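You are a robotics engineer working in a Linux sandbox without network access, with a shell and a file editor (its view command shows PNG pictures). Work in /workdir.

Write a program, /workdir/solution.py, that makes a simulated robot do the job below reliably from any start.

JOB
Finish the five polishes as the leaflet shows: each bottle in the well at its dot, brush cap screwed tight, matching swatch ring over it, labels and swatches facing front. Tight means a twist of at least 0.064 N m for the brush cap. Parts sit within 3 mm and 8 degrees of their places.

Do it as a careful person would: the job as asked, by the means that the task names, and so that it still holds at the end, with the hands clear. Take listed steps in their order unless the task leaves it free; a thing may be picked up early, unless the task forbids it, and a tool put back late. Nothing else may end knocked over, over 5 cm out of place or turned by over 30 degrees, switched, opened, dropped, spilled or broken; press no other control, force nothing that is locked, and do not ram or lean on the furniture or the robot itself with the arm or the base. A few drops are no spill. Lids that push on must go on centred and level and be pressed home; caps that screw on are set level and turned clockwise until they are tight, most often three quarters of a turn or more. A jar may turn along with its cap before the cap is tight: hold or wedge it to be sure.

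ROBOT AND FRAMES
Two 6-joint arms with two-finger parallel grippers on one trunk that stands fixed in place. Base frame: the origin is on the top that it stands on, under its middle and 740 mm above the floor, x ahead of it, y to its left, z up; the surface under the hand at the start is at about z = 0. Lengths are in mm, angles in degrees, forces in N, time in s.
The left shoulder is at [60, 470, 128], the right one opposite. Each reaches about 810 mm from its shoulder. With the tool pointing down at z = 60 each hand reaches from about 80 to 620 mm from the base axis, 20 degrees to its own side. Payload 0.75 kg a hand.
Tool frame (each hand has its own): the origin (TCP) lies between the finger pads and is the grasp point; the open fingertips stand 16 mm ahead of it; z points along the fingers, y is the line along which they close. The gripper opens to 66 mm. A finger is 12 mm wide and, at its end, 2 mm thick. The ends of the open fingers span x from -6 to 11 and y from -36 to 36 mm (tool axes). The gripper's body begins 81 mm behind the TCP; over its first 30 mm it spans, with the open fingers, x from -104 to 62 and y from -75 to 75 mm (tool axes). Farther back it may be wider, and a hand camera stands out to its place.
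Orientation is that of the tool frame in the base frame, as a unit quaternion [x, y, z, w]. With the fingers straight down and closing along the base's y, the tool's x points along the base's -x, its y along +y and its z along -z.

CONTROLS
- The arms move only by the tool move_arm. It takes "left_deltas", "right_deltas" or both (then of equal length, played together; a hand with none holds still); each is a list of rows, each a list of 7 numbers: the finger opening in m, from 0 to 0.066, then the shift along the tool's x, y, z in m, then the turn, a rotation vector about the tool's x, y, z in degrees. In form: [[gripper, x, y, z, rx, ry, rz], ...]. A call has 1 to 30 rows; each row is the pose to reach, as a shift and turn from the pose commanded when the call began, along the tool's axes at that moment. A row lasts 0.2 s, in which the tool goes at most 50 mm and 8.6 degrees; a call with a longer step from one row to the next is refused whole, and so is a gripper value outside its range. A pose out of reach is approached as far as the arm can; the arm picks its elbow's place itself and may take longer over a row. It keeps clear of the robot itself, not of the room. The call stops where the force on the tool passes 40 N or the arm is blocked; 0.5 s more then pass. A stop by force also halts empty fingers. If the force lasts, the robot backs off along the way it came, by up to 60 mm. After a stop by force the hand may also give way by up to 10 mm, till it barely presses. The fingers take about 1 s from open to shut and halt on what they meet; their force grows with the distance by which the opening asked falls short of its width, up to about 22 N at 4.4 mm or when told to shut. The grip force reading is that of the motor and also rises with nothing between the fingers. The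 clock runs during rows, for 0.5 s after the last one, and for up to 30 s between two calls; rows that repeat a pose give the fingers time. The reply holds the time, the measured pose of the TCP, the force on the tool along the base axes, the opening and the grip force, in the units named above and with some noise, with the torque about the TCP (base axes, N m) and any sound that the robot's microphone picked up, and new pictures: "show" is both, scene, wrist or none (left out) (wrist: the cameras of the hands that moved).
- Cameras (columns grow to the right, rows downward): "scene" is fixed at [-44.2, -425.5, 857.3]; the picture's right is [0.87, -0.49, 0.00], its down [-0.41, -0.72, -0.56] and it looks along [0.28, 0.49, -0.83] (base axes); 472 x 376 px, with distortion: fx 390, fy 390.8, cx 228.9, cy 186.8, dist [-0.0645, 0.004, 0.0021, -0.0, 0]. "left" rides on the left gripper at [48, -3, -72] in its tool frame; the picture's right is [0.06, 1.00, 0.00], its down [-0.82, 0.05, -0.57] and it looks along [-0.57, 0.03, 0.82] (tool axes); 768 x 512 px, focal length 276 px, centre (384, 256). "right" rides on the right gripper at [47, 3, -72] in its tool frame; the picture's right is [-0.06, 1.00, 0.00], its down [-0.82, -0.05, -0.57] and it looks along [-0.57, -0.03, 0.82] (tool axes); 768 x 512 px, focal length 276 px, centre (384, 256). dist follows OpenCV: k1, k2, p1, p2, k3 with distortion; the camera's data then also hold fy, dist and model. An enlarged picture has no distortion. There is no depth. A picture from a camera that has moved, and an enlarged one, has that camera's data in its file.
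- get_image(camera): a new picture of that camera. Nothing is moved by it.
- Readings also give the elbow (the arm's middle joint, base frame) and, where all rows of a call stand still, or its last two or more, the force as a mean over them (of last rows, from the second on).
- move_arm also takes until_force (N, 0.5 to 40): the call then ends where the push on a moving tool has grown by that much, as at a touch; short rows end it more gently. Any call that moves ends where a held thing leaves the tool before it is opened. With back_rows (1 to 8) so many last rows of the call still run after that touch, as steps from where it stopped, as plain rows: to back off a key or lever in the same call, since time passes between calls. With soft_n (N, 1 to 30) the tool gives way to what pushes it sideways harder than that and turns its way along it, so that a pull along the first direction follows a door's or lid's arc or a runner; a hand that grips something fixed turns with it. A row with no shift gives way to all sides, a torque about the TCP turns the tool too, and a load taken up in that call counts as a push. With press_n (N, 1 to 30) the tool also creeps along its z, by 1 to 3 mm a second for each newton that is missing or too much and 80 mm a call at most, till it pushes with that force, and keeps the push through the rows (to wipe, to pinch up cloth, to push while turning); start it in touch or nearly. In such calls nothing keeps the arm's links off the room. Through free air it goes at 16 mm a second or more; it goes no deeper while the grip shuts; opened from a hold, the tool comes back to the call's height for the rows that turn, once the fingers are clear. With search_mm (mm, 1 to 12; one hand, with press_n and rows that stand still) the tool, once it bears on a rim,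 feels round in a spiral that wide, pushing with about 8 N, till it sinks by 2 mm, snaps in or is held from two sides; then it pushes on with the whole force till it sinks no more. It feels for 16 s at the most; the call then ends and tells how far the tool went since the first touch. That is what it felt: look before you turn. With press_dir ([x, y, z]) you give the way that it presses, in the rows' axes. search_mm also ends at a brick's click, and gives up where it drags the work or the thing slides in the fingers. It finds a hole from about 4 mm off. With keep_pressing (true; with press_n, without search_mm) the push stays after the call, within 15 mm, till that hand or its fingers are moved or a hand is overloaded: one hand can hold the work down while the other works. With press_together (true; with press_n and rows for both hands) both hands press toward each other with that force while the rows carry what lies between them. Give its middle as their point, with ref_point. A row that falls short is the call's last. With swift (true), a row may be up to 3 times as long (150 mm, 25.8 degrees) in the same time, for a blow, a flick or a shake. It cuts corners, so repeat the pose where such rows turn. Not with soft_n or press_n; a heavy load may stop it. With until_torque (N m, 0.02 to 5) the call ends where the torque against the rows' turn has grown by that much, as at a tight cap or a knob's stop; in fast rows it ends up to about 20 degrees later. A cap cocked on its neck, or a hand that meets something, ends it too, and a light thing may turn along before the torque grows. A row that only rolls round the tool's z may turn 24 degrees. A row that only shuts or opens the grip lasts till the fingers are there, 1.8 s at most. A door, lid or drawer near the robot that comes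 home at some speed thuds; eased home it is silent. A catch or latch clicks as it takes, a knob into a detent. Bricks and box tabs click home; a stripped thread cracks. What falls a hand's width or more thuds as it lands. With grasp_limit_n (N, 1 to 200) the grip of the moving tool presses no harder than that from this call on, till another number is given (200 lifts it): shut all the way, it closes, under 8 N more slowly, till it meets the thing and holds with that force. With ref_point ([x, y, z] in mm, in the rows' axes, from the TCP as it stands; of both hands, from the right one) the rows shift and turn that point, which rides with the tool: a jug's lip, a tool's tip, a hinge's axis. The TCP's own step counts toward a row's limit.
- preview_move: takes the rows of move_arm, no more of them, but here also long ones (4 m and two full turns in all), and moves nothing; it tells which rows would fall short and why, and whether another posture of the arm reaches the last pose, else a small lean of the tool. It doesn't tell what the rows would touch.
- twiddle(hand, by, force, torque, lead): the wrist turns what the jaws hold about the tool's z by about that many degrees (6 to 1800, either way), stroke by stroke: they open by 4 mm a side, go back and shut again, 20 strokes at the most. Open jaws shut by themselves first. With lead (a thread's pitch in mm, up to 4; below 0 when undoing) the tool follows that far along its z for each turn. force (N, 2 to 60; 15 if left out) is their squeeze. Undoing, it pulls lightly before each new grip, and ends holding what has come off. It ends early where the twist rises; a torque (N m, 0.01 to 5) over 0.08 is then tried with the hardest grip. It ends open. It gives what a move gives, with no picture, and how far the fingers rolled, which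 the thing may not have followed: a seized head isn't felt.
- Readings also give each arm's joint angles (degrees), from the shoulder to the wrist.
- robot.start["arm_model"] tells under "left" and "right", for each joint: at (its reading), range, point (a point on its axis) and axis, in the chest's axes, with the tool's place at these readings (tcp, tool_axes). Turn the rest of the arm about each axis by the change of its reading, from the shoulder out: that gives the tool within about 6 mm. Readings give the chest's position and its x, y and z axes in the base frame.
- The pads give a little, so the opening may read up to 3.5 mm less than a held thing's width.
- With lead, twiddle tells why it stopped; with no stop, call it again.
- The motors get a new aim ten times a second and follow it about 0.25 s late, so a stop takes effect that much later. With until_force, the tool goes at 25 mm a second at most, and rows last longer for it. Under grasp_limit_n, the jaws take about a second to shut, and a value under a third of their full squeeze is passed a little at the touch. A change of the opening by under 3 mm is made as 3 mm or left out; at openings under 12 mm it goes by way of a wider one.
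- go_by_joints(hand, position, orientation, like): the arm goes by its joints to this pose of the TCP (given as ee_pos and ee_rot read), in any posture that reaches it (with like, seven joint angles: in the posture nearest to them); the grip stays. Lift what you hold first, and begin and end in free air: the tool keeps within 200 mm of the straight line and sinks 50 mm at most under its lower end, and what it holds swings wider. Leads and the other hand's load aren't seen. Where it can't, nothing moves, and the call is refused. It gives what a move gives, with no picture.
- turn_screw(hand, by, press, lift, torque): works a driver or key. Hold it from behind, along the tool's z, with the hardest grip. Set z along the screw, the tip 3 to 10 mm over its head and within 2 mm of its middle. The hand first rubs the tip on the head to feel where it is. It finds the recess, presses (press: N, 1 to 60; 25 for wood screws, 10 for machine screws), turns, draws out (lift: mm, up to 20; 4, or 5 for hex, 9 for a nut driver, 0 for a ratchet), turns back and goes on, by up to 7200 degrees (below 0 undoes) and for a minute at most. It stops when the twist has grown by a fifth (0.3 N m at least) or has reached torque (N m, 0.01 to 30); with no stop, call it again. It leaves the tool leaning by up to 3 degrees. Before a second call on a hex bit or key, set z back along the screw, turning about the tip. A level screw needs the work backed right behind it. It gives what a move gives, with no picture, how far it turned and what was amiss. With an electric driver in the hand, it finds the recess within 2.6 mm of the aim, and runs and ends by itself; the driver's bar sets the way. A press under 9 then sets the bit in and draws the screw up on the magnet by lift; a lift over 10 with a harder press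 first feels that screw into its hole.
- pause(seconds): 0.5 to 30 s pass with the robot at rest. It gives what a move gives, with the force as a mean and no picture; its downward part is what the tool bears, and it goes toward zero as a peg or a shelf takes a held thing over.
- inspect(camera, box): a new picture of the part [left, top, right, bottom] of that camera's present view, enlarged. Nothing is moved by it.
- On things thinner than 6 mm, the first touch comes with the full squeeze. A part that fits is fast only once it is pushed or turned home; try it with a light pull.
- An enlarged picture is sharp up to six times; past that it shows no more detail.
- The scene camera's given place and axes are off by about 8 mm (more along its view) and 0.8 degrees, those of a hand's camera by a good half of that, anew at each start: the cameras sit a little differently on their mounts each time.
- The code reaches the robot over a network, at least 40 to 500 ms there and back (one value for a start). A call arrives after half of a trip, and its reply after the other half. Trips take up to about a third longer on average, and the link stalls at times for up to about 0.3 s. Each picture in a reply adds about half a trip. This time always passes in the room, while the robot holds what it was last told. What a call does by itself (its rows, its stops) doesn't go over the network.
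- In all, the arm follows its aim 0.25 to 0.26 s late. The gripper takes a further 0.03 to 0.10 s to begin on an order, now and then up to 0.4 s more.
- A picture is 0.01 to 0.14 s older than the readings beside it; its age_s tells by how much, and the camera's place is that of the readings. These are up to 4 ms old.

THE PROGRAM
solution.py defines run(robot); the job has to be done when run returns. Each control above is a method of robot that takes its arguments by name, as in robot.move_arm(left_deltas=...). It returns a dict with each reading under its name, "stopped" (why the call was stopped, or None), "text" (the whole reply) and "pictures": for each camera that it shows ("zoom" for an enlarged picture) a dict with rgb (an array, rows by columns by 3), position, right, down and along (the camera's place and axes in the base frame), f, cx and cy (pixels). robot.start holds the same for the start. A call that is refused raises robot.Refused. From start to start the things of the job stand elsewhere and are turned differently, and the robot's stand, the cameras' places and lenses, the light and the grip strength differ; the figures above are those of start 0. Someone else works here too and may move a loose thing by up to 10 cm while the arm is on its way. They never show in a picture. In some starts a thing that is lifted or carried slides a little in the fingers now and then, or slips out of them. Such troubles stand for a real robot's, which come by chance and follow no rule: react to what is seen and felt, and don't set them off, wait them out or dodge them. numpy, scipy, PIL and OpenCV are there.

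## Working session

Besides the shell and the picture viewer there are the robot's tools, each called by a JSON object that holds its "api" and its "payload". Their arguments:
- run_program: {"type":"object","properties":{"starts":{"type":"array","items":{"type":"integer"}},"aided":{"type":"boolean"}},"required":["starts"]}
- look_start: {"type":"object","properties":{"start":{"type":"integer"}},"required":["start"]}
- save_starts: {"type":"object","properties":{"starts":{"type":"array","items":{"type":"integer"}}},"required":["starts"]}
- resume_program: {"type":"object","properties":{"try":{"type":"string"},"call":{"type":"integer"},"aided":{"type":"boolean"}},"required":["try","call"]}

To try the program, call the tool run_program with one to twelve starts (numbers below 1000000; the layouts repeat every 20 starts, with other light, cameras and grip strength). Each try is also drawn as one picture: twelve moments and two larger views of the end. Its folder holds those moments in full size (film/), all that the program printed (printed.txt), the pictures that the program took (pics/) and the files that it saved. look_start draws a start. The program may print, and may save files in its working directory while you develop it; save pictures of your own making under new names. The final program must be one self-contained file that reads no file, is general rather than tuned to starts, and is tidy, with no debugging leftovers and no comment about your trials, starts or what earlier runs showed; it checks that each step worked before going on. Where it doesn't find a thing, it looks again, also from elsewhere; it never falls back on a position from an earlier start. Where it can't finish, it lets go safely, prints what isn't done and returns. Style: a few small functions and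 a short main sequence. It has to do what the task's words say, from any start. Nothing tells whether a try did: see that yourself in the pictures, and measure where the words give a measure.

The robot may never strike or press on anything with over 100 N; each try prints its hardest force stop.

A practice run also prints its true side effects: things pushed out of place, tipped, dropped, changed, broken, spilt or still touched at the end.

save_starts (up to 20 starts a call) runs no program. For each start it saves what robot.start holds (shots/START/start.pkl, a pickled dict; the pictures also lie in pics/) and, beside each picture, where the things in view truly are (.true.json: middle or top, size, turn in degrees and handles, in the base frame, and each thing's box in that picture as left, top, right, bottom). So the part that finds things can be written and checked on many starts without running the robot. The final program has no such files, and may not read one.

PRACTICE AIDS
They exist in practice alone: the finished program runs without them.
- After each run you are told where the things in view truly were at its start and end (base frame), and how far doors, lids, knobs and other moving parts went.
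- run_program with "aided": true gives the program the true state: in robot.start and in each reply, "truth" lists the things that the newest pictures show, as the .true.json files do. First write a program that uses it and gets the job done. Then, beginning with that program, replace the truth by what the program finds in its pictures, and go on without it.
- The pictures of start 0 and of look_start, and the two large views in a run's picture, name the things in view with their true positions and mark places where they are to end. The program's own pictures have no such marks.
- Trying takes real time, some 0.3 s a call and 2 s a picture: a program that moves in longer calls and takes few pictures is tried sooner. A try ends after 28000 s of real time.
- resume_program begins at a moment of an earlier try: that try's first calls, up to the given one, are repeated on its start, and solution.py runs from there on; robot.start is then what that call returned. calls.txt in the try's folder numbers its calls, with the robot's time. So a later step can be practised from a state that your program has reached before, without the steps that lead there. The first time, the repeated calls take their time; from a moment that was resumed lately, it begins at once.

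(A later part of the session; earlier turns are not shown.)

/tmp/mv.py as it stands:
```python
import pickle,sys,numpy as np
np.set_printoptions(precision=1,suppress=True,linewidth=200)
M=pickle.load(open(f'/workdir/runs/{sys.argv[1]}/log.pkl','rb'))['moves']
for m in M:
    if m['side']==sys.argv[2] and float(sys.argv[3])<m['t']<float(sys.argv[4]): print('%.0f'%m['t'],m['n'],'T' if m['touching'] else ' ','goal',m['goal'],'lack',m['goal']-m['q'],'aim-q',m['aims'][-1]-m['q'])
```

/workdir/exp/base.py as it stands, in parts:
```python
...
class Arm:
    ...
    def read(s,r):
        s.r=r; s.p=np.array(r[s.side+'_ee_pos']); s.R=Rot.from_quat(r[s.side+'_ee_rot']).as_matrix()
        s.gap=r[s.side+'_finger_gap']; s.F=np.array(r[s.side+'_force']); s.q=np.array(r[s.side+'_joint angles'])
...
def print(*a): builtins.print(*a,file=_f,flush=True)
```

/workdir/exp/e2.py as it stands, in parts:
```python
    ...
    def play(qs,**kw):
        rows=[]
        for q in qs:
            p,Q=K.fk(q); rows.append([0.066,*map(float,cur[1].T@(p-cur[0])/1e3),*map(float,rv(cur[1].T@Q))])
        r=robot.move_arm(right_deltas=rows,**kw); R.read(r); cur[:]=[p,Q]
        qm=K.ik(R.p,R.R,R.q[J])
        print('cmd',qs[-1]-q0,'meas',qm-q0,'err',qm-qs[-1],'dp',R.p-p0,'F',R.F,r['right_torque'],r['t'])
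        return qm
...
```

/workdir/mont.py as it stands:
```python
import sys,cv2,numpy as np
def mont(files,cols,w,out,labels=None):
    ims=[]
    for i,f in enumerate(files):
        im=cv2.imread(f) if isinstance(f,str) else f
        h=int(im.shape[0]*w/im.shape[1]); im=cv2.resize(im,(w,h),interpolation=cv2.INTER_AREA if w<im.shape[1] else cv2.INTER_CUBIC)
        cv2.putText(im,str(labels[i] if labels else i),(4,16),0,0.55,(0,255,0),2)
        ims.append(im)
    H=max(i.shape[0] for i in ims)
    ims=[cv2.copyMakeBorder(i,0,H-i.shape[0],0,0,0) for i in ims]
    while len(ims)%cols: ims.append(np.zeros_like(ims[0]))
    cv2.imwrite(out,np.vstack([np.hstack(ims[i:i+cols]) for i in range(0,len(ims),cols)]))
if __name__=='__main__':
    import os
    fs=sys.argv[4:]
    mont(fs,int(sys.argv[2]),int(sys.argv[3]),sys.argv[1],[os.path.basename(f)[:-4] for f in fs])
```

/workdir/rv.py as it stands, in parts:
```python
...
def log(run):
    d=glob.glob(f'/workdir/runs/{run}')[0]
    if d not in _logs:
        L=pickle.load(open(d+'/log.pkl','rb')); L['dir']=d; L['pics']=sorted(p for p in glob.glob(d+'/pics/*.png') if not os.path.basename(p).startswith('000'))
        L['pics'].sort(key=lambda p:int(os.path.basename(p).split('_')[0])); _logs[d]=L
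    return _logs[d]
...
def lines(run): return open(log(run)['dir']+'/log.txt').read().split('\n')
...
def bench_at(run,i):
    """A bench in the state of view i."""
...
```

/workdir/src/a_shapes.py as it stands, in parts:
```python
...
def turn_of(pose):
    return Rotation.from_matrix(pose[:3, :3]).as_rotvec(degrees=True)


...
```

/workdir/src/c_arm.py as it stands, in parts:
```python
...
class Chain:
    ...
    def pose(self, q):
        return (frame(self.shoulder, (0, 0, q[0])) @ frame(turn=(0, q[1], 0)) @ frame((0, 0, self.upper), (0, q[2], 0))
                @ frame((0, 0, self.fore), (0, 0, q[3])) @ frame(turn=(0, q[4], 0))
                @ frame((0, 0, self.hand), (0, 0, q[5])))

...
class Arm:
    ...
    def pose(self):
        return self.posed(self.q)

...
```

```bash
cd /workdir && awk '$1>=1180 && $1<=1275' runs/028_start381/log.txt | cut -c1-150 | head -34; echo; awk '$1>=1025 && $1<=1140' runs/028_start374/log.txt | cut -c1-150 | head -40
```

```text
1181 c750 v139 lowered 26 [-0.96  0.41  2.  ] [1.0, -2.2, 4.7]
1184 c751 v139 lowered -1 [-0.65 -0.14  3.76] [2.0, -2.6, 9.8]
1191 c758 v142 see rack 0.84 [ 0.11 -0.05 -0.24  0.02  0.06  0.03]
1191 c758 v142 RING 0.80 1.00 [-0.4  -0.92 -0.46  0.04  0.01 -0.7 ]
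1191 c758 v142 ===== hang_ring teal
1191 c758 v142 PLAN teal ring 1 22.12 right lean 10.00 [ 47.23   0.58 134.01  -9.06  35.74  37.38]
1196 c761 v143 see teal ring 0.78 [-2.3  -1.98 -1.62 -0.74 -0.06  0.12]
1201 c764 v143 settle 2 [-0.86 -1.02  1.36]
1202 c765 v143 surround [2.45 0.34 0.41]
1203 c766 v143 settle 1 [-0.17  0.07  0.55]
1204 c767 v143 gap 25.30 [ 0.41 -0.03  0.58  0.24  0.17 -0.03]
1206 c768 v143 END 22.07 [312.12  47.72  45.59] 0.00 [66.77 57.93 38.4  -8.78 76.4  54.25]
1210 c770 v144 in hand teal ring 0.72 0.70 [ 0.12 -0.47 -0.09 -0.33 -0.17  1.58]
1210 c770 v144 see gold cap 0.99 [ 0.28 -0.09 -0.43 -0.35 -0.08 -0.52]
1218 c776 v144 settle 4 [ -0.86  -6.12 -10.55]
1220 c777 v144 lowered 26 [ 7.71  4.6  12.19] [-1.2, -2.2, 2.4]
1226 c783 v144 settle 4 [-1.12 -2.06 -9.84]
1229 c784 v144 lowered 26 [ 3.77  7.81 11.1 ] [4.8, 11.9, 12.0]
1235 c790 v144 settle 4 [-2.25 -4.68 -8.16]
1238 c791 v144 lowered 26 [ 2.72  5.14 11.01] [0.2, 3.7, 2.8]
1238 c791 v144 TROUBLE the teal ring does not go in
1240 c793 v144 ===== hang_ring teal
1240 c793 v144 END 21.73 [312.12  47.72  45.59] 0.00 [66.88 57.94 38.4  -9.21 76.38 56.01]
1240 c795 v145 in hand teal ring 0.82 0.82 [-0.07  0.23 -0.44 -0.5   0.09  0.23]
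1240 c795 v145 see gold cap 1.00 [-0.37 -0.04 -0.36  0.12  0.01 -0.18]
1249 c801 v145 settle 4 [-2.42 -2.97 -5.53]
1251 c802 v145 lowered 26 [ 3.84  6.22 10.92] [10.5, 24.7, 3.6]
1256 c808 v145 settle 4 [-1.87 -2.45 -3.46]
1258 c809 v145 lowered 26 [ 2.53  6.16 10.85] [-2.8, -6.6, -5.8]
1265 c815 v145 settle 4 [-1.64 -4.28 -6.22]
1267 c816 v145 lowered 26 [ 3.72  6.47 10.79] [9.9, 26.5, 4.2]
1267 c816 v145 TROUBLE the teal ring does not go in
1269 c818 v145 ===== hang_ring teal
1269 c818 v145 END 21.51 [312.12  47.72  45.59] 0.00 [67.1  57.85 38.54 -9.76 76.34 56.53]

1026 c693 v131 see rack 1.00 [ 0.94  1.34 -1.23 -0.04  0.17  0.11]
1026 c693 v131 see gold cap 0.82 [-0.81 -0.06 -5.13 -0.07  1.74 -0.52]
1026 c693 v131 RIM [-0.83 -0.06 -0.13 -0.03  1.93 -0.52] 1.74
1027 c694 v131 anchored left [-0.01 -0.23  0.1   0.02 -0.1  -0.15] [ 0.11 -1.84 -0.34 -0.02 -0.15  0.12] None
1030 c697 v133 see rack 0.95 [ 0.   -1.01  0.05 -0.16 -0.07 -0.04]
1030 c697 v133 see rack 0.95 [ 0.02 -0.02  0.05 -0.06 -0.04 -0.  ]
1030 c697 v133 see gold cap 0.66 [ 0.32 -1.53 -4.18 -1.94 -0.03  0.49]
1030 c697 v133 RIM [ 0.3  -1.51  0.81 -1.68  0.26  0.49] 1.94
1030 c697 v133 ===== hang_ring red
1030 c697 v133 PLAN red ring 1 48.75 right lean 20.00 [ 38.49   3.52 133.09 -17.24  27.46  43.16]
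1036 c700 v134 see red ring 0.77 [-0.61 -2.89 -1.7  -0.79 -0.15 -0.12]
1040 c703 v134 settle 2 [-1.17 -0.32  0.19]
1041 c704 v134 surround [ 1.95 -0.96  0.44]
1043 c706 v134 settle 2 [-0.21 -0.33 -0.08]
1044 c707 v134 gap 25.20 [-0.32 -1.51  0.2  -0.02 -0.07  0.12]
1046 c708 v134 END 30.05 [378.37  51.93  45.23] 0.00 [ 63.    60.21  34.86 -12.71  71.63  48.85]
1050 c710 v135 in hand red ring 0.76 0.76 [0.21 0.2  0.56 0.13 0.11 0.11]
1050 c710 v135 see gold cap 0.94 [-1.86  1.95  1.28  1.94 -0.13 -0.44]
1055 c716 v135 settle 4 [-1.98 -1.77 -5.75]
1057 c717 v135 lowered 26 [1.97 4.94 9.25] [-4.9, -8.9, 9.1]
1062 c723 v135 settle 4 [0.73 1.5  2.92]
1064 c724 v135 lowered 26 [2.38 0.32 5.7 ] [10.8, 20.2, 2.1]
1070 c730 v135 settle 4 [-0.16 -3.16 -1.6 ]
1071 c731 v135 lowered 26 [1.75 4.75 9.56] [10.6, 21.5, 0.4]
1071 c731 v135 TROUBLE the red ring does not go in
1073 c733 v135 ===== hang_ring red
1073 c733 v135 END 32.17 [378.37  51.93  45.23] 0.00 [ 63.01  60.47  34.45 -12.65  71.96  48.88]
1074 c735 v136 in hand red ring 0.82 0.81 [ 0.05 -0.33  0.33 -2.31 -0.7  -1.6 ]
1074 c735 v136 see gold cap 0.91 [ 0.55  0.45 -0.13 -0.03  0.   -2.04]
1076 c737 v136 settle 1 [ 0.42 -0.51 -0.41]
1078 c738 v136 lowered 26 [ 1.2   4.62 10.06] [3.4, 9.6, 10.0]
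1083 c744 v136 settle 4 [1.53 0.19 0.65]
1085 c745 v136 lowered 26 [1.62 2.56 6.62] [0.9, 1.6, 3.9]
1090 c751 v136 settle 4 [-0.84 -3.23 -5.85]
1092 c752 v136 lowered 26 [1.59 1.84 9.76] [1.9, 4.8, 4.4]
1092 c752 v136 TROUBLE the red ring does not go in
1094 c754 v136 ===== hang_ring red
1094 c754 v136 END 31.13 [378.37  51.93  45.23] 0.00 [ 63.48  58.35  39.06 -14.59  67.67  49.16]
1095 c756 v137 in hand red ring 0.72 0.64 [-0.04  0.32 -0.41 -0.93 -0.44 -0.15]
1095 c756 v137 see gold cap 0.97 [-0.31  0.03 -0.03 -0.08 -0.06  0.07]
```

```bash
cd /workdir && sed -i "s/m\['aims'\]\[-1\]-m\['q'\])/m['aims'][-1]-m['q'],'trim',m['trim'][:,1:3].T.ravel(),'F',np.array(m['F']).round())/" /tmp/mv.py; python3 /tmp/mv.py 028_start381 right 1200 1240 | cut -c1-190; sed -n '/1269 c818/,$p' runs/028_start381/log.txt | grep -E "PLAN|END|TROUBLE|RING|anchored" | cut -c1-130 | head -22
```

```text
1201 1   goal [ 47.5  -0.6 132.8  -7.8  38.6  36.3] lack [-0.1 -0.4  0.   0.2  0.5 -0.2] aim-q [-0.1 -2.4  1.1  0.3  0.9 -0.9] trim [-1.1 -1.4  1.1  1. ] F [ 6.  5. -1.]
1202 3   goal [ 47.5   1.2 133.7  -8.2  35.9  36.9] lack [ 0.4 -0.2  0.3  0.   0.1  0.3] aim-q [-0.3 -1.6  1.3  0.2  0.  -0.4] trim [-1.3 -1.4  1.1  1. ] F [1. 2. 6.]
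1203 1   goal [ 47.5   1.2 133.7  -8.2  35.9  36.9] lack [ 0.1 -0.2  0.1 -0.  -0.1  0.2] aim-q [-0.  -2.4  1.3  0.2  0.5 -0.4] trim [-1.3 -1.5  1.1  1.1] F [ 4.  4. -2.]
1206 6   goal [ 47.6  -4.1 130.3  -7.1  44.9  35.4] lack [ 0.1 -0.4 -0.  -0.1 -0.   0.1] aim-q [-0.2 -2.7  0.3  0.1  0.5 -0.7] trim [-1.4 -1.5  1.1  1.2] F [ 0. -0. -8.]
1210 16   goal [65.6 61.  23.7 -8.5 87.8 51.4] lack [ 0.2 -0.5  3.9 -0.5 -2.1  0.8] aim-q [ 0.1 -4.1  4.6 -0.3 -2.2  0.2] trim [-1.6 -1.5  1.1  1.2] F [ 6. 14.  4.]
1212 6   goal [66.9 57.2 32.6 -9.1 82.8 55. ] lack [ 0.2 -0.4  1.9 -0.  -0.9  0.5] aim-q [ 0.2 -4.2  3.3 -0.  -1.6  0.4] trim [-1.8 -1.5  1.5  1.8] F [12. 28.  3.]
1213 1   goal [66.9 57.2 32.6 -9.1 82.8 55. ] lack [ 0.2 -0.1  1.5 -0.1 -0.4  0.6] aim-q [ 0.3 -4.1  3.  -0.1 -1.5  0.7] trim [-2.  -1.5  1.9  2. ] F [12. 25.  2.]
1214 2   goal [66.9 57.2 32.6 -9.1 82.8 55. ] lack [ 0.2 -0.1  1.9 -0.1 -0.6  0.1] aim-q [ 0.4 -4.1  3.5 -0.1 -1.9  0.4] trim [-2.  -1.5  2.   2. ] F [ 2.  5. -4.]
1216 2   goal [66.9 57.2 32.6 -9.1 82.8 55. ] lack [-0.   0.   1.7  0.1  0.  -0.1] aim-q [ 0.3 -4.1  3.3 -0.  -1.5  0.3] trim [-2.  -1.5  2.   2. ] F [11. 27.  2.]
1217 2   goal [66.9 57.2 32.6 -9.1 82.8 55. ] lack [ 0.3  0.   1.8 -0.3 -0.   0.2] aim-q [ 0.1 -3.6  3.3 -0.2 -1.3 -0.1] trim [-2.  -1.5  2.   2. ] F [ 6. 15.  1.]
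1218 2   goal [66.9 57.2 32.6 -9.1 82.8 55. ] lack [-0.1 -0.   1.9 -0.1 -0.3 -0.1] aim-q [ 0.2 -3.   3.5 -0.2 -1.6  0.3] trim [-2.  -1.5  2.   2. ] F [-3. -7. -1.]
1220 9 T goal [66.9 57.2 35.  -9.1 80.4 55.4] lack [ 0.5  0.1  2.   0.  -0.  -0.2] aim-q [-0.1 -2.7  3.5 -0.1 -1.5  0.1] trim [-2.  -1.5  2.   2. ] F [-1. -2.  2.]
1221 2   goal [66.9 56.6 33.7 -9.1 82.3 55.1] lack [-0.  -0.5  1.4 -0.  -1.4  0.5] aim-q [ 0.2 -4.5  2.9 -0.  -1.4  0. ] trim [-2.  -1.5  2.   2. ] F [ 0.  1. -7.]
1222 1   goal [66.9 56.6 33.7 -9.1 82.3 55.1] lack [ 0.2 -0.2  1.6 -0.1  0.4  0.2] aim-q [ 0.  -4.2  3.1 -0.2 -1.4  0.6] trim [-2.  -1.5  2.   2. ] F [ 3.  9. -2.]
1223 2   goal [66.9 56.6 33.7 -9.1 82.3 55.1] lack [ 0.2 -0.2  1.9 -0.1 -0.6  0.2] aim-q [ 0.4 -4.2  3.4 -0.2 -1.3  0.6] trim [-2.  -1.5  2.   2. ] F [ 5. 10. -2.]
1224 2   goal [66.9 56.6 33.7 -9.1 82.3 55.1] lack [ 0.   0.   1.3  0.1  0.7 -0.3] aim-q [ 0.3 -4.   2.8 -0.1 -1.   0.3] trim [-2.  -1.5  2.   2. ] F [ 9. 22.  1.]
1226 2   goal [66.9 56.6 33.7 -9.1 82.3 55.1] lack [0.  0.  1.1 0.  0.3 0. ] aim-q [ 0.1 -4.   2.6  0.  -0.6 -0.2] trim [-2.  -1.5  2.   2. ] F [11. 25.  2.]
1226 1   goal [66.9 56.6 33.7 -9.1 82.3 55.1] lack [ 0.   0.1  1.7 -0.  -1.1  0.4] aim-q [ 0.2 -3.1  3.3 -0.  -1.8  0.2] trim [-2.  -1.5  2.   2. ] F [ -8. -20.  -4.]
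1229 8 T goal [66.9 56.7 36.1 -9.1 79.9 55.5] lack [ 0.1 -0.2  2.4 -0.1 -0.1  0.1] aim-q [ 0.  -2.5  3.9 -0.2 -1.7  0.5] trim [-2.  -1.5  2.   2. ] F [ 5. 12. 12.]
1230 1   goal [66.7 57.5 32.1 -9.1 83.  54.8] lack [ 1.  -1.2  2.5 -0.2 -0.2  0.4] aim-q [ 0.3 -2.9  3.2 -0.4 -1.4  0.2] trim [-2.  -1.5  2.   2. ] F [-10. -22.  -5.]
1231 2   goal [66.7 57.5 32.1 -9.1 83.  54.8] lack [ 0.  -0.3  1.6 -0.   0.6 -0.1] aim-q [ 0.3 -4.4  3.2 -0.1 -1.   0.3] trim [-2. -2.  2.  2.] F [11. 28.  3.]
1232 2   goal [66.7 57.5 32.1 -9.1 83.  54.8] lack [ 0.  -0.2  1.8 -0.1 -0.   0.3] aim-q [ 0.2 -4.3  3.4 -0.2 -1.2  0.3] trim [-2. -2.  2.  2.] F [10. 24.  2.]
1233 2   goal [66.7 57.5 32.1 -9.1 83.  54.8] lack [ 0.  -0.1  1.4 -0.1  0.1  0.1] aim-q [-0.1 -4.1  2.9 -0.2 -1.1  0.4] trim [-2. -2.  2.  2.] F [11. 28.  3.]
1234 2   goal [66.7 57.5 32.1 -9.1 83.  54.8] lack [ 0.1 -0.1  1.5 -0.2  0.1 -0. ] aim-q [ 0.1 -4.2  3.  -0.3 -1.1  0.4] trim [-2. -2.  2.  2.] F [11. 28.  3.]
1235 2   goal [66.7 57.5 32.1 -9.1 83.  54.8] lack [ 0.   0.   1.4 -0.   0.  -0.2] aim-q [ 0.3 -4.1  3.  -0.2 -1.1  0.2] trim [-2. -2.  2.  2.] F [11. 27.  2.]
1238 8 T goal [66.7 57.5 34.6 -9.1 80.6 55.2] lack [ 0.1  0.6  0.9 -0.1  0.5 -0.2] aim-q [-0.  -2.7  2.4 -0.2 -0.8  0.2] trim [-2. -2.  2.  2.] F [0. 4. 3.]
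1240 2   goal [66.7 57.  30.6 -9.  83.  54.9] lack [-0.  -0.4  2.   0.1 -0.2  0.3] aim-q [-0.  -2.6  2.6  0.  -1.4  0.4] trim [-2. -2.  2.  2.] F [-10. -22.  -5.]
1269 c818 v145 END 21.51 [312.12  47.72  45.59] 0.00 [67.1  57.85 38.54 -9.76 76.34 56.53]
1298 c841 v146 TROUBLE the teal ring does not go in
1299 c843 v146 END 29.80 [312.12  47.72  45.59] 0.00 [ 67.28  57.61  39.04 -10.26  75.89  56.8 ]
1328 c866 v147 TROUBLE the teal ring does not go in
1330 c868 v147 END 33.38 [312.12  47.72  45.59] 0.00 [ 67.31  57.7   38.84 -10.35  76.09  56.58]
1359 c891 v148 TROUBLE the teal ring does not go in
1362 c895 v148 END 2.75 [130.    9.2   0. ] 0.00 [ 86.3   44.5   72.15 -13.25  62.15  90.35]
1380 c907 v150 PLAN purple ring 1 14.82 right lean 0.00 [ 58.9   23.34 105.08  -0.2   49.97  53.81]
1393 c916 v151 END 14.56 [309.25 -10.21  45.55] 0.00 [61.08 49.51 53.18 -0.34 75.52 62.33]
1412 c932 v155 RING 0.80 1.00 [-1.66 -0.29 -0.1  -0.19 -0.07  8.76]
1452 c954 v160 RING 0.74 1.00 [-0.89  1.01 -0.37 -0.01  0.05 -1.34]
1452 c954 v160 PLAN pink ring 1 17.58 right lean 0.00 [  50.44   10.57  122.39   -0.04   45.39 -130.3 ]
1468 c962 v161 END 17.49 [306.56 -68.37  45.45] 0.00 [  58.85   38.37   72.77   -0.35   67.06 -120.01]
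1492 c978 v165 RING 0.80 1.00 [ 0.06 -0.09 -0.48  0.13  0.04 -0.97]
1501 c984 v167 PLAN teal ring 1 16.93 left lean 0.00 [-79.65  42.19  75.18   0.07  65.06 -64.86]
1515 c994 v168 END 12.47 [312.25  47.52  46.22] 0.00 [-58.2   44.1   62.     0.69  75.25 -54.71]
1535 c1011 v172 RING 0.75 1.00 [-1.43 -1.16 -0.39 -0.11  0.01 -3.08]
```

```bash
cd /workdir && cat > /tmp/dr.py <<'E'
exec(open('/workdir/rv.py').read())
np.set_printoptions(precision=1)
run,side,t0,t1=sys.argv[1],sys.argv[2],float(sys.argv[3]),float(sys.argv[4])
b,_=bench_at(run,5); ch=getattr(b,side).chain
for m in log(run)['moves']:
    if m['side']==side and t0<m['t']<t1:
        sag,band=ch.play(m['q']); d=np.sign(m['aims'][-1]-(m['aims'][-2] if len(m['aims'])>1 else m['aim']))
        true=ch.pose(m['q']+sag+band*d); bel=ch.pose(m['aims'][-1])
        if m['n']>3: print('%.0f'%m['t'],m['n'],'T' if m['touching'] else ' ',m['q'].round(),'err',(true-bel)[:3,3],turn_of(true@inv(bel)))
E
grep anchored runs/028_start381/log.txt | cut -c1-140; python3 /tmp/dr.py 028_start381 right 900 1213
```

```text
   1 c1 v-1 anchored left [ 0.02  1.36 -3.7   0.    2.34  0.02] [-0.   -0.33 -0.86 -0.05  0.32 -0.36] None
   6 c3 v-1 anchored right [ 0.   -0.03  0.03  0.08 -0.09  0.03] [-0.01 -0.44 -0.69 -0.06  0.33  0.2 ] None
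 688 c476 v95 anchored right [-0.03 -0.02  0.09  0.13 -0.03  0.02] [ 0.16 -1.82 -0.28  0.09 -0.1   0.19] None
 768 c519 v99 anchored right [ 0.28 -0.32  0.11 -0.24 -0.3   0.28] [ 0.04 -2.01  0.02  0.1  -0.12  0.07] None
 838 c558 v103 anchored left [-0.04 -0.15  0.24  0.11 -0.31  0.14] [ 0.01 -1.88 -0.5  -0.09 -0.23  0.14] None
 916 c600 v107 anchored left [ 0.01 -0.09 -0.08  0.15 -0.18  0.29] [ 0.18 -1.82 -0.25 -0.21 -0.36  0.14] None
 985 c633 v111 anchored left [ 0.03 -0.08  0.    0.03 -0.07  0.15] [ 0.05 -1.38 -0.34 -0.11 -0.34  0.46] None
996 9   [ 54.  13. 109.   0.  56.  53.] err [ 4.4  4.9 -0.7] [ 0.1  0.1 -0.4]
1000 4   [ 54.  17. 111.   1.  50.  52.] err [ 4.3  6.4 -1. ] [ 0.1 -0.2 -0.3]
1008 6   [ 54.  15. 109.   1.  55.  52.] err [ 4.9  5.3 -2.6] [-0.2  0.1 -0.2]
1014 12   [71. 46. 65. -0. 67. 68.] err [ 8.1  8.2 -1. ] [ 0.2 -0.2 -0.5]
1016 5   [73. 45. 69. -0. 64. 70.] err [ 3.7  8.5 -1.5] [-0.   0.2 -0.4]
1019 4 T [73. 46. 69. -0. 63. 70.] err [3.  7.6 2.2] [ 0.2 -0.  -0.1]
1022 6   [73. 42. 66.  0. 68. 70.] err [ 2.8  5.7 -3.2] [ 0.2 -0.1 -0.1]
1024 8   [77. 38. 63. -0. 76. 73.] err [ 3.   5.9 -3.3] [-0.2  0.3 -0.1]
1029 15   [ 22. -19. 112.  -1.  85.  19.] err [ 2.8  5.5 -4.3] [-0.3  0.3 -0.2]
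1078 6   [ 31.  -7. 131.  -0.  54.  29.] err [ 5.5  3.9 -1.6] [-0.1 -0.  -0. ]
1081 4   [ 31.  -2. 134.  -0.  46.  26.] err [ 4.9  4.8 -1.3] [ 0.1 -0.1 -0.2]
1088 6   [ 31.  -5. 132.  -0.  52.  26.] err [ 1.5  5.9 -3.2] [0.3 0.3 0.2]
1096 26   [ 71.  25.  82.  -1.  71. -88.] err [ 5.   6.1 -1.1] [-0.2  0.3 -0.1]
1099 9   [  76.   42.   72.   -0.   64. -122.] err [ 5.9  7.2 -2.3] [ 0.3 -0.2 -0.5]
1101 4   [  74.   45.   70.   -0.   63. -123.] err [ 5.8  6.5 -2.7] [ 0.4 -0.1 -0. ]
1107 4 T [  74.   45.   71.   -1.   62. -123.] err [4.8 8.8 1.2] [ 0.5 -0.2 -0.2]
1110 6   [  74.   42.   67.   -1.   69. -123.] err [ 4.5  6.2 -3.7] [-0.2  0.1 -0.2]
1112 8   [  71.   43.   55.   -1.   80. -126.] err [ 4.6  5.8 -2.4] [-0.2  0.1 -0.4]
1118 26   [ 38. -13. 110.  -0.  81.   2.] err [ 2.7  7.5 -0.5] [0.1 0.2 0.3]
1120 5   [ 22. -19. 112.  -0.  86.  19.] err [3.9 7.6 3.3] [ 0.5 -0.6 -0. ]
1151 14   [78. 37. 48. -0. 93. 74.] err [ 1.5  5.5 -3.7] [-0.1  0.1 -0.1]
1154 4   [83. 28. 76. -0. 74. 79.] err [ 6.7  7.7 -1.4] [-0.  -0.2  0.1]
1159 14   [ 21. -19. 112.  -0.  86.  19.] err [ 0.3  5.5 -1.5] [-0.1  0.4 -0.2]
1196 7   [ 48.  -6. 130.  -8.  46.  36.] err [ 2.2  5.1 -0.6] [-0.1 -0.1 -0.2]
1200 5   [ 47.  -0. 133.  -8.  38.  37.] err [ 3.8  6.1 -1.3] [ 0.  -0.2 -0.1]
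1206 6   [ 47.  -4. 130.  -7.  45.  35.] err [ 3.5  4.9 -2.4] [-0.1  0.4 -0.6]
1210 16   [65. 61. 20. -8. 90. 51.] err [3.6 5.6 6.8] [ 1.2 -0.  -0.3]
1212 6   [67. 58. 31. -9. 84. 54.] err [ 4.4  5.7 -0.9] [ 0.1 -0.3 -0.1]
```

```bash
cd /workdir && python3 /tmp/dr.py 028_start381 right 0 997 | awk 'NR%4==0 || $1>660'
```

```text
17 17   [ 62.  56.  26.   0.  98. 112.] err [-1.3  0.2 16.1] [ 1.4 -0.6  0.2]
214 5   [ 44.  -4. 101.  -0.  81.  41.] err [-0.7 -1.3 -2.2] [-0.2 -0.1  0.1]
251 7   [ 71.  14. 111. -56.  51. 102.] err [-1.   0.9  1. ] [ 0.5  0.4 -0.2]
267 4 T [ 74.  60.  38. -30.  46.  41.] err [0.9 2.  1.3] [ 0.1  0.1 -0. ]
294 6   [ 34.  15. 111.  31.  49. -93.] err [1.2 1.  1.7] [0.1 0.1 0.1]
309 4 T [ 63.  56.  40.  11.  60. -31.] err [1.2 1.2 0.6] [ 0.1 -0.2  0. ]
346 6   [ 43.   3. 116.  -6.  46.  16.] err [-1.2  0.3  0.4] [-0.   0.1 -0. ]
392 15   [ 36.  -1. 117. -17.  61.  86.] err [ 0.8 -0.1  1.6] [ 0.3 -0.  -0. ]
411 5 T [ 66.  44.  57. -15.  72.  69.] err [ 0.8  1.6 -0.2] [ 0.3 -0.   0.1]
508 4 T [ 67.  47.  53. -15.  77.  83.] err [ 2.8  1.5 -0.4] [ 0.3 -0.1 -0. ]
533 4   [ 55.   1. 133. -33.  37.  -9.] err [ 0.7 -0.   0.1] [ 0.1 -0.2  0.1]
549 16   [76. 43. 70. -0. 65. 27.] err [1.6 0.6 0.2] [ 0.2 -0.1 -0. ]
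616 26   [  55.   24.   81.   -1.   74. -115.] err [-0.3 -0.8 -1.3] [-0.   0.1 -0.1]
686 6   [58. 36. 65.  0. 78. 23.] err [ 0.8 -0.5 -3.3] [-0.5 -0.   0.2]
687 4   [60. 31. 73.  0. 75. 25.] err [ 0.7  0.2 -2.1] [-0.2  0.1  0. ]
690 6   [61. 33. 68. -1. 78. 60.] err [ 1.9 -0.5  0.3] [-0.4  0.   0.1]
697 26   [  61.   44.   52.   -0.   82. -105.] err [ 0.4  0.2 -1.2] [-0.   0.3 -0.2]
699 7   [  61.   47.   47.   -0.   84. -150.] err [ 1.8 -0.4 -0.6] [-0.  -0.2 -0.2]
705 8   [  62.   48.   53.   -0.   77. -150.] err [3.1 0.3 0.5] [ 0.3 -0.5 -0.1]
766 6   [62. 47. 46. -0. 85. 29.] err [-0.2  0.1 -4.2] [-0.2  0.6  0.2]
767 4   [63. 41. 56. -0. 81. 31.] err [ 1.2  1.  -2.6] [-0.   0.5  0. ]
770 5   [64. 44. 49. -0. 85. 63.] err [ 0.1 -0.2  0.5] [0.  0.1 0.1]
774 14   [ 22. -18. 110.  -1.  86.  19.] err [ 0.7  3.5 -2.5] [-0.3  0.2 -0.3]
996 9   [ 54.  13. 109.   0.  56.  53.] err [ 4.4  4.9 -0.7] [ 0.1  0.1 -0.4]
```

```bash
cd /workdir && cat > /tmp/dr2.py <<'E'
exec(open('/workdir/rv.py').read())
np.set_printoptions(precision=1)
for d in sorted(glob.glob('/workdir/runs/%s_start*'%sys.argv[1])):
    run=os.path.basename(d); b,_=bench_at(run,5); ls=lines(run); out=''
    A=[(float(l.split()[0]),l.split()[4]) for l in ls if 'anchored' in l]
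    ts=[float(l.split()[0]) for l in ls if '===== screw' in l][0]; tr=[float(l.split()[0]) for l in ls if '===== hang' in l][0]
    for side in ('left','right'):
        ch=getattr(b,side).chain; E=[]
        for m in log(run)['moves']:
            if m['side']==side and m['n']>3 and not m['touching'] and m['q'][2]>40:
                sag,band=ch.play(m['q']); s=np.sign(m['aims'][-1]-m['aims'][-2])
                E.append(np.r_[m['t'],(ch.pose(m['q']+sag+band*s)-ch.pose(m['aims'][-1]))[:3,3]])
        E=np.array(E); first=min([t for t,s in A if s==side and t>ts]+[tr])
        for name,a,z in (('early',0,ts),('prescrew',ts,first-30),('rings',tr,9999)):
            x=E[(E[:,0]>a)&(E[:,0]<z),1:]; out+=' %s %s'%(side[0]+name[0],np.median(x,0) if len(x) else '-')
    print(run[-3:],''.join(s[0] for t,s in A),out)
E
python3 /tmp/dr2.py 028
```

```text
368 rlrrlll  le [-0.5 -0.3 -0.3] lp [-1.4 -1.9 -0.1] lr [ 0.1 -0.7 -0.3] re [ 0.8  0.9 -0.6] rp [ 1.6  1.5 -0.7] rr [ 1.9  1.2 -0.3]
369 lrrllll  le [ 0.1 -0.4 -0.5] lp [-1.6  0.1 -5.4] lr [ 0.3 -1.  -0.3] re [0.7 0.2 0.3] rp [3.3 1.7 0.2] rr [2.  1.8 1.2]
370 lrlrllll  le [ 0.5 -0.6 -0.2] lp [-3.1 -5.1  0.1] lr [ 0.4 -0.4 -0.1] re [1.4 0.3 0.7] rp [1.9 0.9 0.3] rr [3.4 2.5 1.4]
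371 lrrrlll  le [ 0.3 -0.8 -0.5] lp [-0.6 -1.2 -4.5] lr [ 0.2 -1.  -0.5] re [ 0.5  0.5 -0.3] rp [ 2.   0.6 -1.1] rr [3.8 4.2 1.4]
372 lrrrrll  le [ 0.  -0.5 -0.3] lp [-0.7 -1.7  2.7] lr [ 0.7 -1.2 -0.3] re [ 0.5  0.6 -0.3] rp [ 2.1 -0.4 -0.4] rr [ 2.   1.3 -0.1]
373 lrrrlll  le [-0.5 -0.5  0.1] lp [-3.2 -3.2 -3.1] lr [-0.1 -0.6 -0.1] re [-0.   0.6  0.1] rp [ 1.2  1.4 -0.2] rr [2.4 1.9 0.8]
374 rlrrrrl  le [ 0.  -0.5 -0.7] lp [-2.2 -3.6 -1.4] lr [ 0.7 -0.8 -0.1] re [ 0.5  0.7 -0.8] rp [ 1.   0.5 -2.3] rr [2.5 2.3 0.8]
375 lrrllll  le [-0.1 -0.1 -0.1] lp [-5.8 -0.4 -2.9] lr [-0.2 -0.7 -0.5] re [ 0.4 -0.1  0.6] rp [1.7 1.  0.1] rr [ 1.8  3.4 -0.3]
376 rlrrrll  le [ 0.3 -0.5 -0.4] lp [ 3.8 -3.3 -1.7] lr [-0.4 -0.3 -0.7] re [-0.1  0.7 -0.6] rp [ 0.2  0.7 -0. ] rr [1.3 1.4 0.6]
377 rlrrrll  le [ 0.4 -0.6 -0.6] lp [ 1.7 -2.3  2.2] lr [ 0.4 -0.8 -1.3] re [ 0.6  0.6 -0.5] rp [ 1.1  1.1 -0.2] rr [ 3.7  1.6 -0.5]
381 lrrrlll  le [-0.2 -0.6 -0.2] lp [ 3.6  2.  -6.1] lr [ 0.4 -0.9 -0.5] re [ 0.5  0.4 -0.5] rp [ 1.5  0.4 -1.2] rr [ 3.9  6.  -2.3]
387 lrrrlll  le [-0.3 -0.6 -0.8] lp - lr [-1.2  0.4 14.6] re [ 0.4  0.9 -0.4] rp [ 0.6 -0.  -1.2] rr [ 2.1  0.9 -0.7]
```

```bash
cd /workdir && wc -l src/*.py && cat src/c_arm.py
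```

```text
  303 src/a_shapes.py
  255 src/b_vision.py
  287 src/c_arm.py
  359 src/d_bench.py
  569 src/e_job.py
   42 src/z_dbg.py
 1815 total


# ---------------------------------------------------------------- arms

DOWN = frame(turn=(0, 180, 0))
WIDE_OPEN = Fingers.bulk(Fingers.open)


class Trouble(Exception):
    """A step has not gone as it should."""


def camera_of(picture):
    pose = frame(picture["position"])
    pose[:3, :3] = Rotation.from_matrix(np.c_[picture["right"], picture["down"], picture["along"]]).as_matrix()
    return pose


class Chain:
    """An arm's links. Joints: swing, upper arm from the vertical, elbow, forearm roll, wrist bend, tool roll."""
    low, high = np.array([-150, -60, 15, -150, 14, -168]), np.array([150, 79, 149, 150, 121, 168])

    def __init__(self, start, side):
        model = start["arm_model"][side]
        shoulder, elbow, wrist = np.array(model["point"])[[1, 3, 5]]
        self.shoulder = shoulder + start["chest position"]
        self.upper, self.fore, self.hand = norm(np.diff([shoulder, elbow, wrist, model["tcp"]], axis=0), axis=1)

    def pose(self, q):
        return (frame(self.shoulder, (0, 0, q[0])) @ frame(turn=(0, q[1], 0)) @ frame((0, 0, self.upper), (0, q[2], 0))
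                @ frame((0, 0, self.fore), (0, 0, q[3])) @ frame(turn=(0, q[4], 0))
                @ frame((0, 0, self.hand), (0, 0, q[5])))

    def joints(self, pose):
        x, y, z = put(pose, (0, 0, -self.hand)) - self.shoulder
        cosine = (x * x + y * y + z * z - self.upper ** 2 - self.fore ** 2) / (2 * self.upper * self.fore)
        bend = np.arccos(np.clip(cosine, -1, 1))
        lean = np.arctan2(np.hypot(x, y), z) - np.arctan2(self.fore * np.sin(bend), self.upper + self.fore * np.cos(bend))
        arm = np.degrees([np.arctan2(y, x), lean, bend])
        m = (spin(arm[0]) @ frame(turn=(0, arm[1] + arm[2], 0)))[:3, :3].T @ pose[:3, :3]
        return np.r_[arm, np.degrees([np.arctan2(m[1, 2], m[0, 2]), np.arccos(np.clip(m[2, 2], -1, 1)),
                                      np.arctan2(m[2, 1], -m[2, 0])])]

    def play(self, q):
        """How far each joint sags below its aim, and the dead band that friction adds either way."""
        x, y, _ = self.pose(q)[:3, 3] - self.shoulder
        out = np.hypot(x, y) / 500
        return np.array([0, -.95 * out, -.75 * out, 0, 0, 0]), np.array([.11, .8 * out, .42, .19, .26, .1])


class Arm:
    """One arm with its camera. Its poses are true ones: the errors found by calibrate are taken out."""

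    def __init__(self, robot, side, headroom):
        self.robot, self.side, self.sign, self.headroom = robot, side, 1 if side == "left" else -1, headroom
        self.chain = Chain(robot.start, side)
        self.errors, self.stand = np.zeros(6), np.eye(4)
        self.opening, self.held, self.hold, self.doubt = Fingers.open, None, None, 0
        self.read(robot.start)
        aim = self.chain.pose(self.q + self.chain.play(self.q)[0])
        self.aim = self.chain.joints(frame(aim[:3, 3], 5 * np.round(turn_of(aim @ DOWN) / 5)) @ DOWN)
        self.trim, self.adrift = np.zeros((2, 6)), True
        picture = robot.start["pictures"][side]
        self.given_mount = self.mount = inv(self.chain.pose(self.q)) @ camera_of(picture)
        self.lens = View(picture, np.eye(4))

    def read(self, reply):
        pose = frame(reply[self.side + "_ee_pos"])
        pose[:3, :3] = Rotation.from_quat(reply[self.side + "_ee_rot"]).as_matrix()
        self.q, self.gap, self.reply = self.chain.joints(pose), reply[self.side + "_finger_gap"], reply

    @property
    def pose(self):
        return self.posed(self.q)

    @property
    def carried(self):
        """The pose of the part in the fingers."""
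        return self.pose @ inv(self.hold)

    @property
    def load(self):
        return put(inv(self.hold), self.held.shape.corners) if self.held else np.zeros((0, 3))

    def posed(self, q):
        return self.stand @ self.chain.pose(q + self.errors)

    def joints(self, pose):
        return self.chain.joints(inv(self.stand) @ pose) - self.errors

    def leeway(self, pose):
        """Degrees left to the nearest joint limit; below 0 the pose is out of reach."""
        q = self.joints(pose)
        return min((q - Chain.low).min(), (Chain.high - q).min())

    def within_reach(self, pose):
        """The pose, its tool leaning toward the shoulder by as much as the arm needs to get there."""
        x, y, _ = pose[:3, 3] - self.chain.shoulder
        for lean in range(60):
            leaning = frame(pose[:3, 3], lean * np.array([y, -x, 0]) / np.hypot(x, y)) @ frame(-pose[:3, 3]) @ pose
            if self.joints(leaning)[2] >= Chain.low[2]:
                return leaning
        return pose

    def aloft(self, pose, load):
        """The pose raised till hand and load pass over everything on the table."""
        return raised(pose, max(0, self.headroom() - put(pose, np.vstack([WIDE_OPEN, load]))[:, 2].min()))

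    def upright(self, pose, load):
        """The pose over the same spot with the tool pointing down and its roll at the middle of its range."""
        outward = bearing(pose[:3, 3] - self.chain.shoulder)
        return self.within_reach(self.aloft(frame(pose[:3, 3], (0, 0, outward)) @ DOWN, load))

    def route(self, a, b, step=30):
        """Poses along the straight way from a to b, turning whichever way the wrist allows; None if neither does."""
        turn = b @ inv(a)
        yaw, shift = yaw_of(turn), b[:3, 3] - a[:3, 3]
        lean = turn_of(spin(-yaw) @ turn)
        for yaw in (yaw, yaw - np.copysign(360, yaw)):
            count = int(max(norm(shift) / step, np.hypot(yaw, norm(lean)) / 6.5)) + 1
            poses = [frame(a[:3, 3] + t * shift, (0, 0, t * yaw)) @ frame(turn=t * lean) @ frame(-a[:3, 3]) @ a
                     for t in np.arange(count + 1) / count]
            jumps = abs(np.diff([self.joints(pose) for pose in poses], axis=0)).max()
            if jumps < 30 and min(map(self.leeway, poses[1:])) > min(self.leeway(a), 0) - 6:
                return poses[1:]
        return None

    def journey(self, a, b, load):
        """Poses that lead up from a, across and down to b; None if there is no such way."""
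        start, end = (self.within_reach(self.aloft(pose, load)) for pose in (a, b))
        for via in ([], [start], [end], [start, end]):
            stops = [a, start, *(self.upright(pose, load) for pose in via), end, b]
            legs = [self.route(p, q) for p, q in zip(stops, stops[1:]) if abs(offset(p, q)).max() > .01]
            if None not in legs:
                return sum(legs, [])
        return None

    def anchor(self):
        """Commands the aim outright, in free air. At the start and after a stop it is known only roughly."""
        pose = self.chain.pose(self.aim)
        with suppress(self.robot.Refused):
            before = self.q  #DBG
            self.read(self.robot.go_by_joints(hand=self.side, position=pose[:3, 3].tolist(),
                                              orientation=Rotation.from_matrix(pose[:3, :3]).as_quat().tolist(),
                                              like=list(self.reply[self.side + "_joint angles"])))
            self.trim, self.adrift = np.zeros((2, 6)), bool(self.reply["stopped"])
            DBG.note('anchored', self.side, self.q - before, self.aim - self.q, self.reply['stopped'])  #DBG

    def travel(self, goal):
        if self.adrift:
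            self.anchor()
        poses = self.journey(self.pose, goal, self.load)
        if poses is None:
            raise Trouble(f"the {self.side} arm finds no way to {goal[:3, 3].round()}")
        self.follow(poses)

    def shift(self, goal, step=30, touching=False):
        """Straight to the goal."""
        self.follow(self.route(self.pose, goal, step) or [], touching)

    def follow(self, poses, touching=False):
        """Takes the tool through the poses, aiming past each by the joints' sag and friction.

        What the joints still lack at the end of a free move trims the next moves in that direction.
        """
        for first in range(0, len(poses), 26):
            before, q, lag, aims, rising = self.q, self.q, self.aim - self.q, [], np.zeros(6, int)
            for pose in poses[first:first + 26]:
                goal = self.joints(pose)
                sag, band = self.chain.play(goal)
                rising = np.where(abs(goal - q) > .02, goal > q, rising)
                needed = sag + band * (2 * rising - 1) + self.trim[rising, range(6)]
                q, lag = goal, lag + np.clip(abs(goal - q) / .12, 0, 1) * (needed - lag)
                aims.append(q + lag)
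            aim = self.aim  #DBG
            self.send(aims)
            DBG.move(self, before, aim, aims, q, touching)  #DBG
            if self.reply["stopped"]:
                raise Trouble(self.reply["stopped"])
            if not touching:
                lack = (q - self.q) * (abs(q - before) > .1)
                self.trim[rising, range(6)] += .45 * np.clip(lack, -.5, .5)
                self.trim = np.clip(self.trim + .4 * np.clip(lack - np.clip(lack, -.5, .5), -1, 1), -2, 2)

    def send(self, aims):
        start, steps = self.chain.pose(self.aim), [np.zeros(6)]
        for self.aim in aims:
            step = offset(start, self.chain.pose(self.aim))
            if norm(step[3:] - steps[-1][3:]) > 8.4 or norm(step[:3] - steps[-1][:3]) > 49:
                steps.append((step + steps[-1]) / 2)
            steps.append(step)
        self.play_rows(steps[1:])

    def play_rows(self, steps, **options):
        rows = [[self.opening / 1000, *(float(x) / 1000 for x in step[:3]), *map(float, step[3:])] for step in steps]
        self.read(self.robot.move_arm(**{self.side + "_deltas": rows}, **options))
        if self.reply["stopped"]:
            self.aim, self.adrift = self.q + self.chain.play(self.q)[0], True

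    def relax(self):
        """Aims each joint at where it stands, the shoulder a little lower, lest the hand creep up as it works."""
        sag, band = self.chain.play(self.q)
        self.send([self.q + sag + self.trim.mean(0) + band * (0, .4, 0, 0, 0, 0)])

    def settle(self, goal, within, point=(0, 0, 0)):
        """Moves to the goal, a few times if need be, till that point of the tool is this close to its place."""
        for attempt in range(5):
            miss = put(goal, point) - put(self.pose, point)
            if norm(miss[:2]) < within and abs(miss[2]) < 2.5 * within and norm(offset(goal, self.pose)[3:]) < within:
                break
            self.shift(goal, 8)
        DBG.note('settle', attempt, put(goal, point) - put(self.pose, point))  #DBG

    def steer(self, point, target):
        """The turns of the shoulder and of the wrist that take this point of the tool to the target."""
        def miss(turns):
            return np.r_[put(self.posed(self.q + (0, turns[0], 0, *turns[1:], 0)), point) - target, .2 * turns[1:]]

        turns = least_squares(miss, np.zeros(3)).x
        return np.array([0, turns[0], 0, 0, 0, 0]), np.array([0, 0, 0, *turns[1:], 0])

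    def line_up(self, point, target):
        """Turns the wrist till the shoulder alone can take that point of the tool to the target.

        The big joints move in jerks, so that only one of them at a time keeps to a fine line.
        """
        for attempt in range(4):
            shoulder, wrist = self.steer(point, target)
            if norm((put(self.posed(self.q + shoulder), point) - target)[:2]) < .35:
                break
            self.follow([self.posed(self.q + wrist)])
        DBG.note('lined up', attempt, (put(self.posed(self.q + self.steer(point, target)[0]), point) - target)[:2], 'over', (put(self.pose, point) - target)[2])  #DBG

    def nod(self, rise):
        """Raises or lowers the tool by the shoulder alone."""
        shoulder = self.steer((0, 0, 0), raised(self.pose, rise)[:3, 3])[0]
        self.follow([self.posed(self.q + shoulder * share) for share in (.4, .7, 1)], touching=rise < 0)

    def roll(self, angle, step, **options):
        """Turns the last joint alone. Gives the twist against a clockwise turn, in N m."""
        count = int(abs(angle) / step) + 1
        self.aim = self.aim + (0, 0, 0, 0, 0, angle)
        self.play_rows([(0, 0, 0, 0, 0, angle * (k + 1) / count) for k in range(count)], **options)
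        return self.reply[self.side + "_torque"][2]

    def grip(self, opening, force=200):
        self.opening = opening
        self.play_rows(np.zeros((2, 6)), grasp_limit_n=force)

    def look(self, at=None, zoom=1):
        """A view from the hand's camera. Given points, it is enlarged round them, up to this zoom."""
        if at is None:
            picture = self.robot.get_image(camera=self.side)["pictures"][self.side]
        else:
            size = np.array(self.lens.rgb.shape[1::-1])
            pixels = self.lens.pixels(put(inv(self.pose @ self.mount), np.atleast_2d(at)))
            zoom = np.clip(min(size / (np.ptp(pixels, axis=0) + 30)), 1.1, zoom)
            half = size / zoom / 2
            middle = np.clip((pixels.min(0) + pixels.max(0)) / 2, half, size - half)
            box = [int(edge) for edge in (*(middle - half), *(middle + half))]
            picture = self.robot.inspect(camera=self.side, box=box)["pictures"]["zoom"]
        self.q = self.chain.joints(camera_of(picture) @ inv(self.given_mount))
        view = View(picture, self.pose @ self.mount, zoom)
        view = view.without(put(self.pose, Fingers.shadow(self.gap) * (1, side, 1)) for side in (1, -1))
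        DBG.view(self, view, picture)  #DBG
        return view

    def calibrate(self, sightings):
        """Finds the camera's true mount and the joints' errors from (joints, view, rack's pose) sightings.

        Gives the rack's pose.
        """
        self.mount = inv(spot_fingers([view for _, view, _ in sightings], self.given_mount)) @ self.given_mount
        seen = [(q, inv(view.camera) @ rack) for q, view, rack in sightings if rack is not None]
        rack = on_table(self.chain.pose(seen[0][0]) @ self.mount @ seen[0][1])
        slack = np.r_[1, 1, 1, 3, 3, 3, 40, 40, 3, .5, .5, 10, .4, .4, .8, .2, .2, .2]

        def misfit(x):
            mount, place = self.mount @ frame(x[12:15], x[15:]), rack @ frame(x[6:9], x[9:12])
            misses = [offset(self.chain.pose(q + x[:6]) @ mount, place @ inv(in_view)) for q, in_view in seen]
            return np.r_[(np.array(misses) / (.5, .5, .5, .15, .15, .15)).ravel(), x / slack]

        x = least_squares(misfit, np.zeros(18), loss="soft_l1", f_scale=2).x
        DBG.note('misfit', np.sqrt((misfit(x)[:-18].reshape(-1, 6) ** 2).mean(1)))  #DBG
        self.errors, place = x[:6], rack @ frame(x[6:9], x[9:12])
        self.stand, self.mount = on_table(place) @ inv(place), self.mount @ frame(x[12:15], x[15:])
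        return on_table(place)
```

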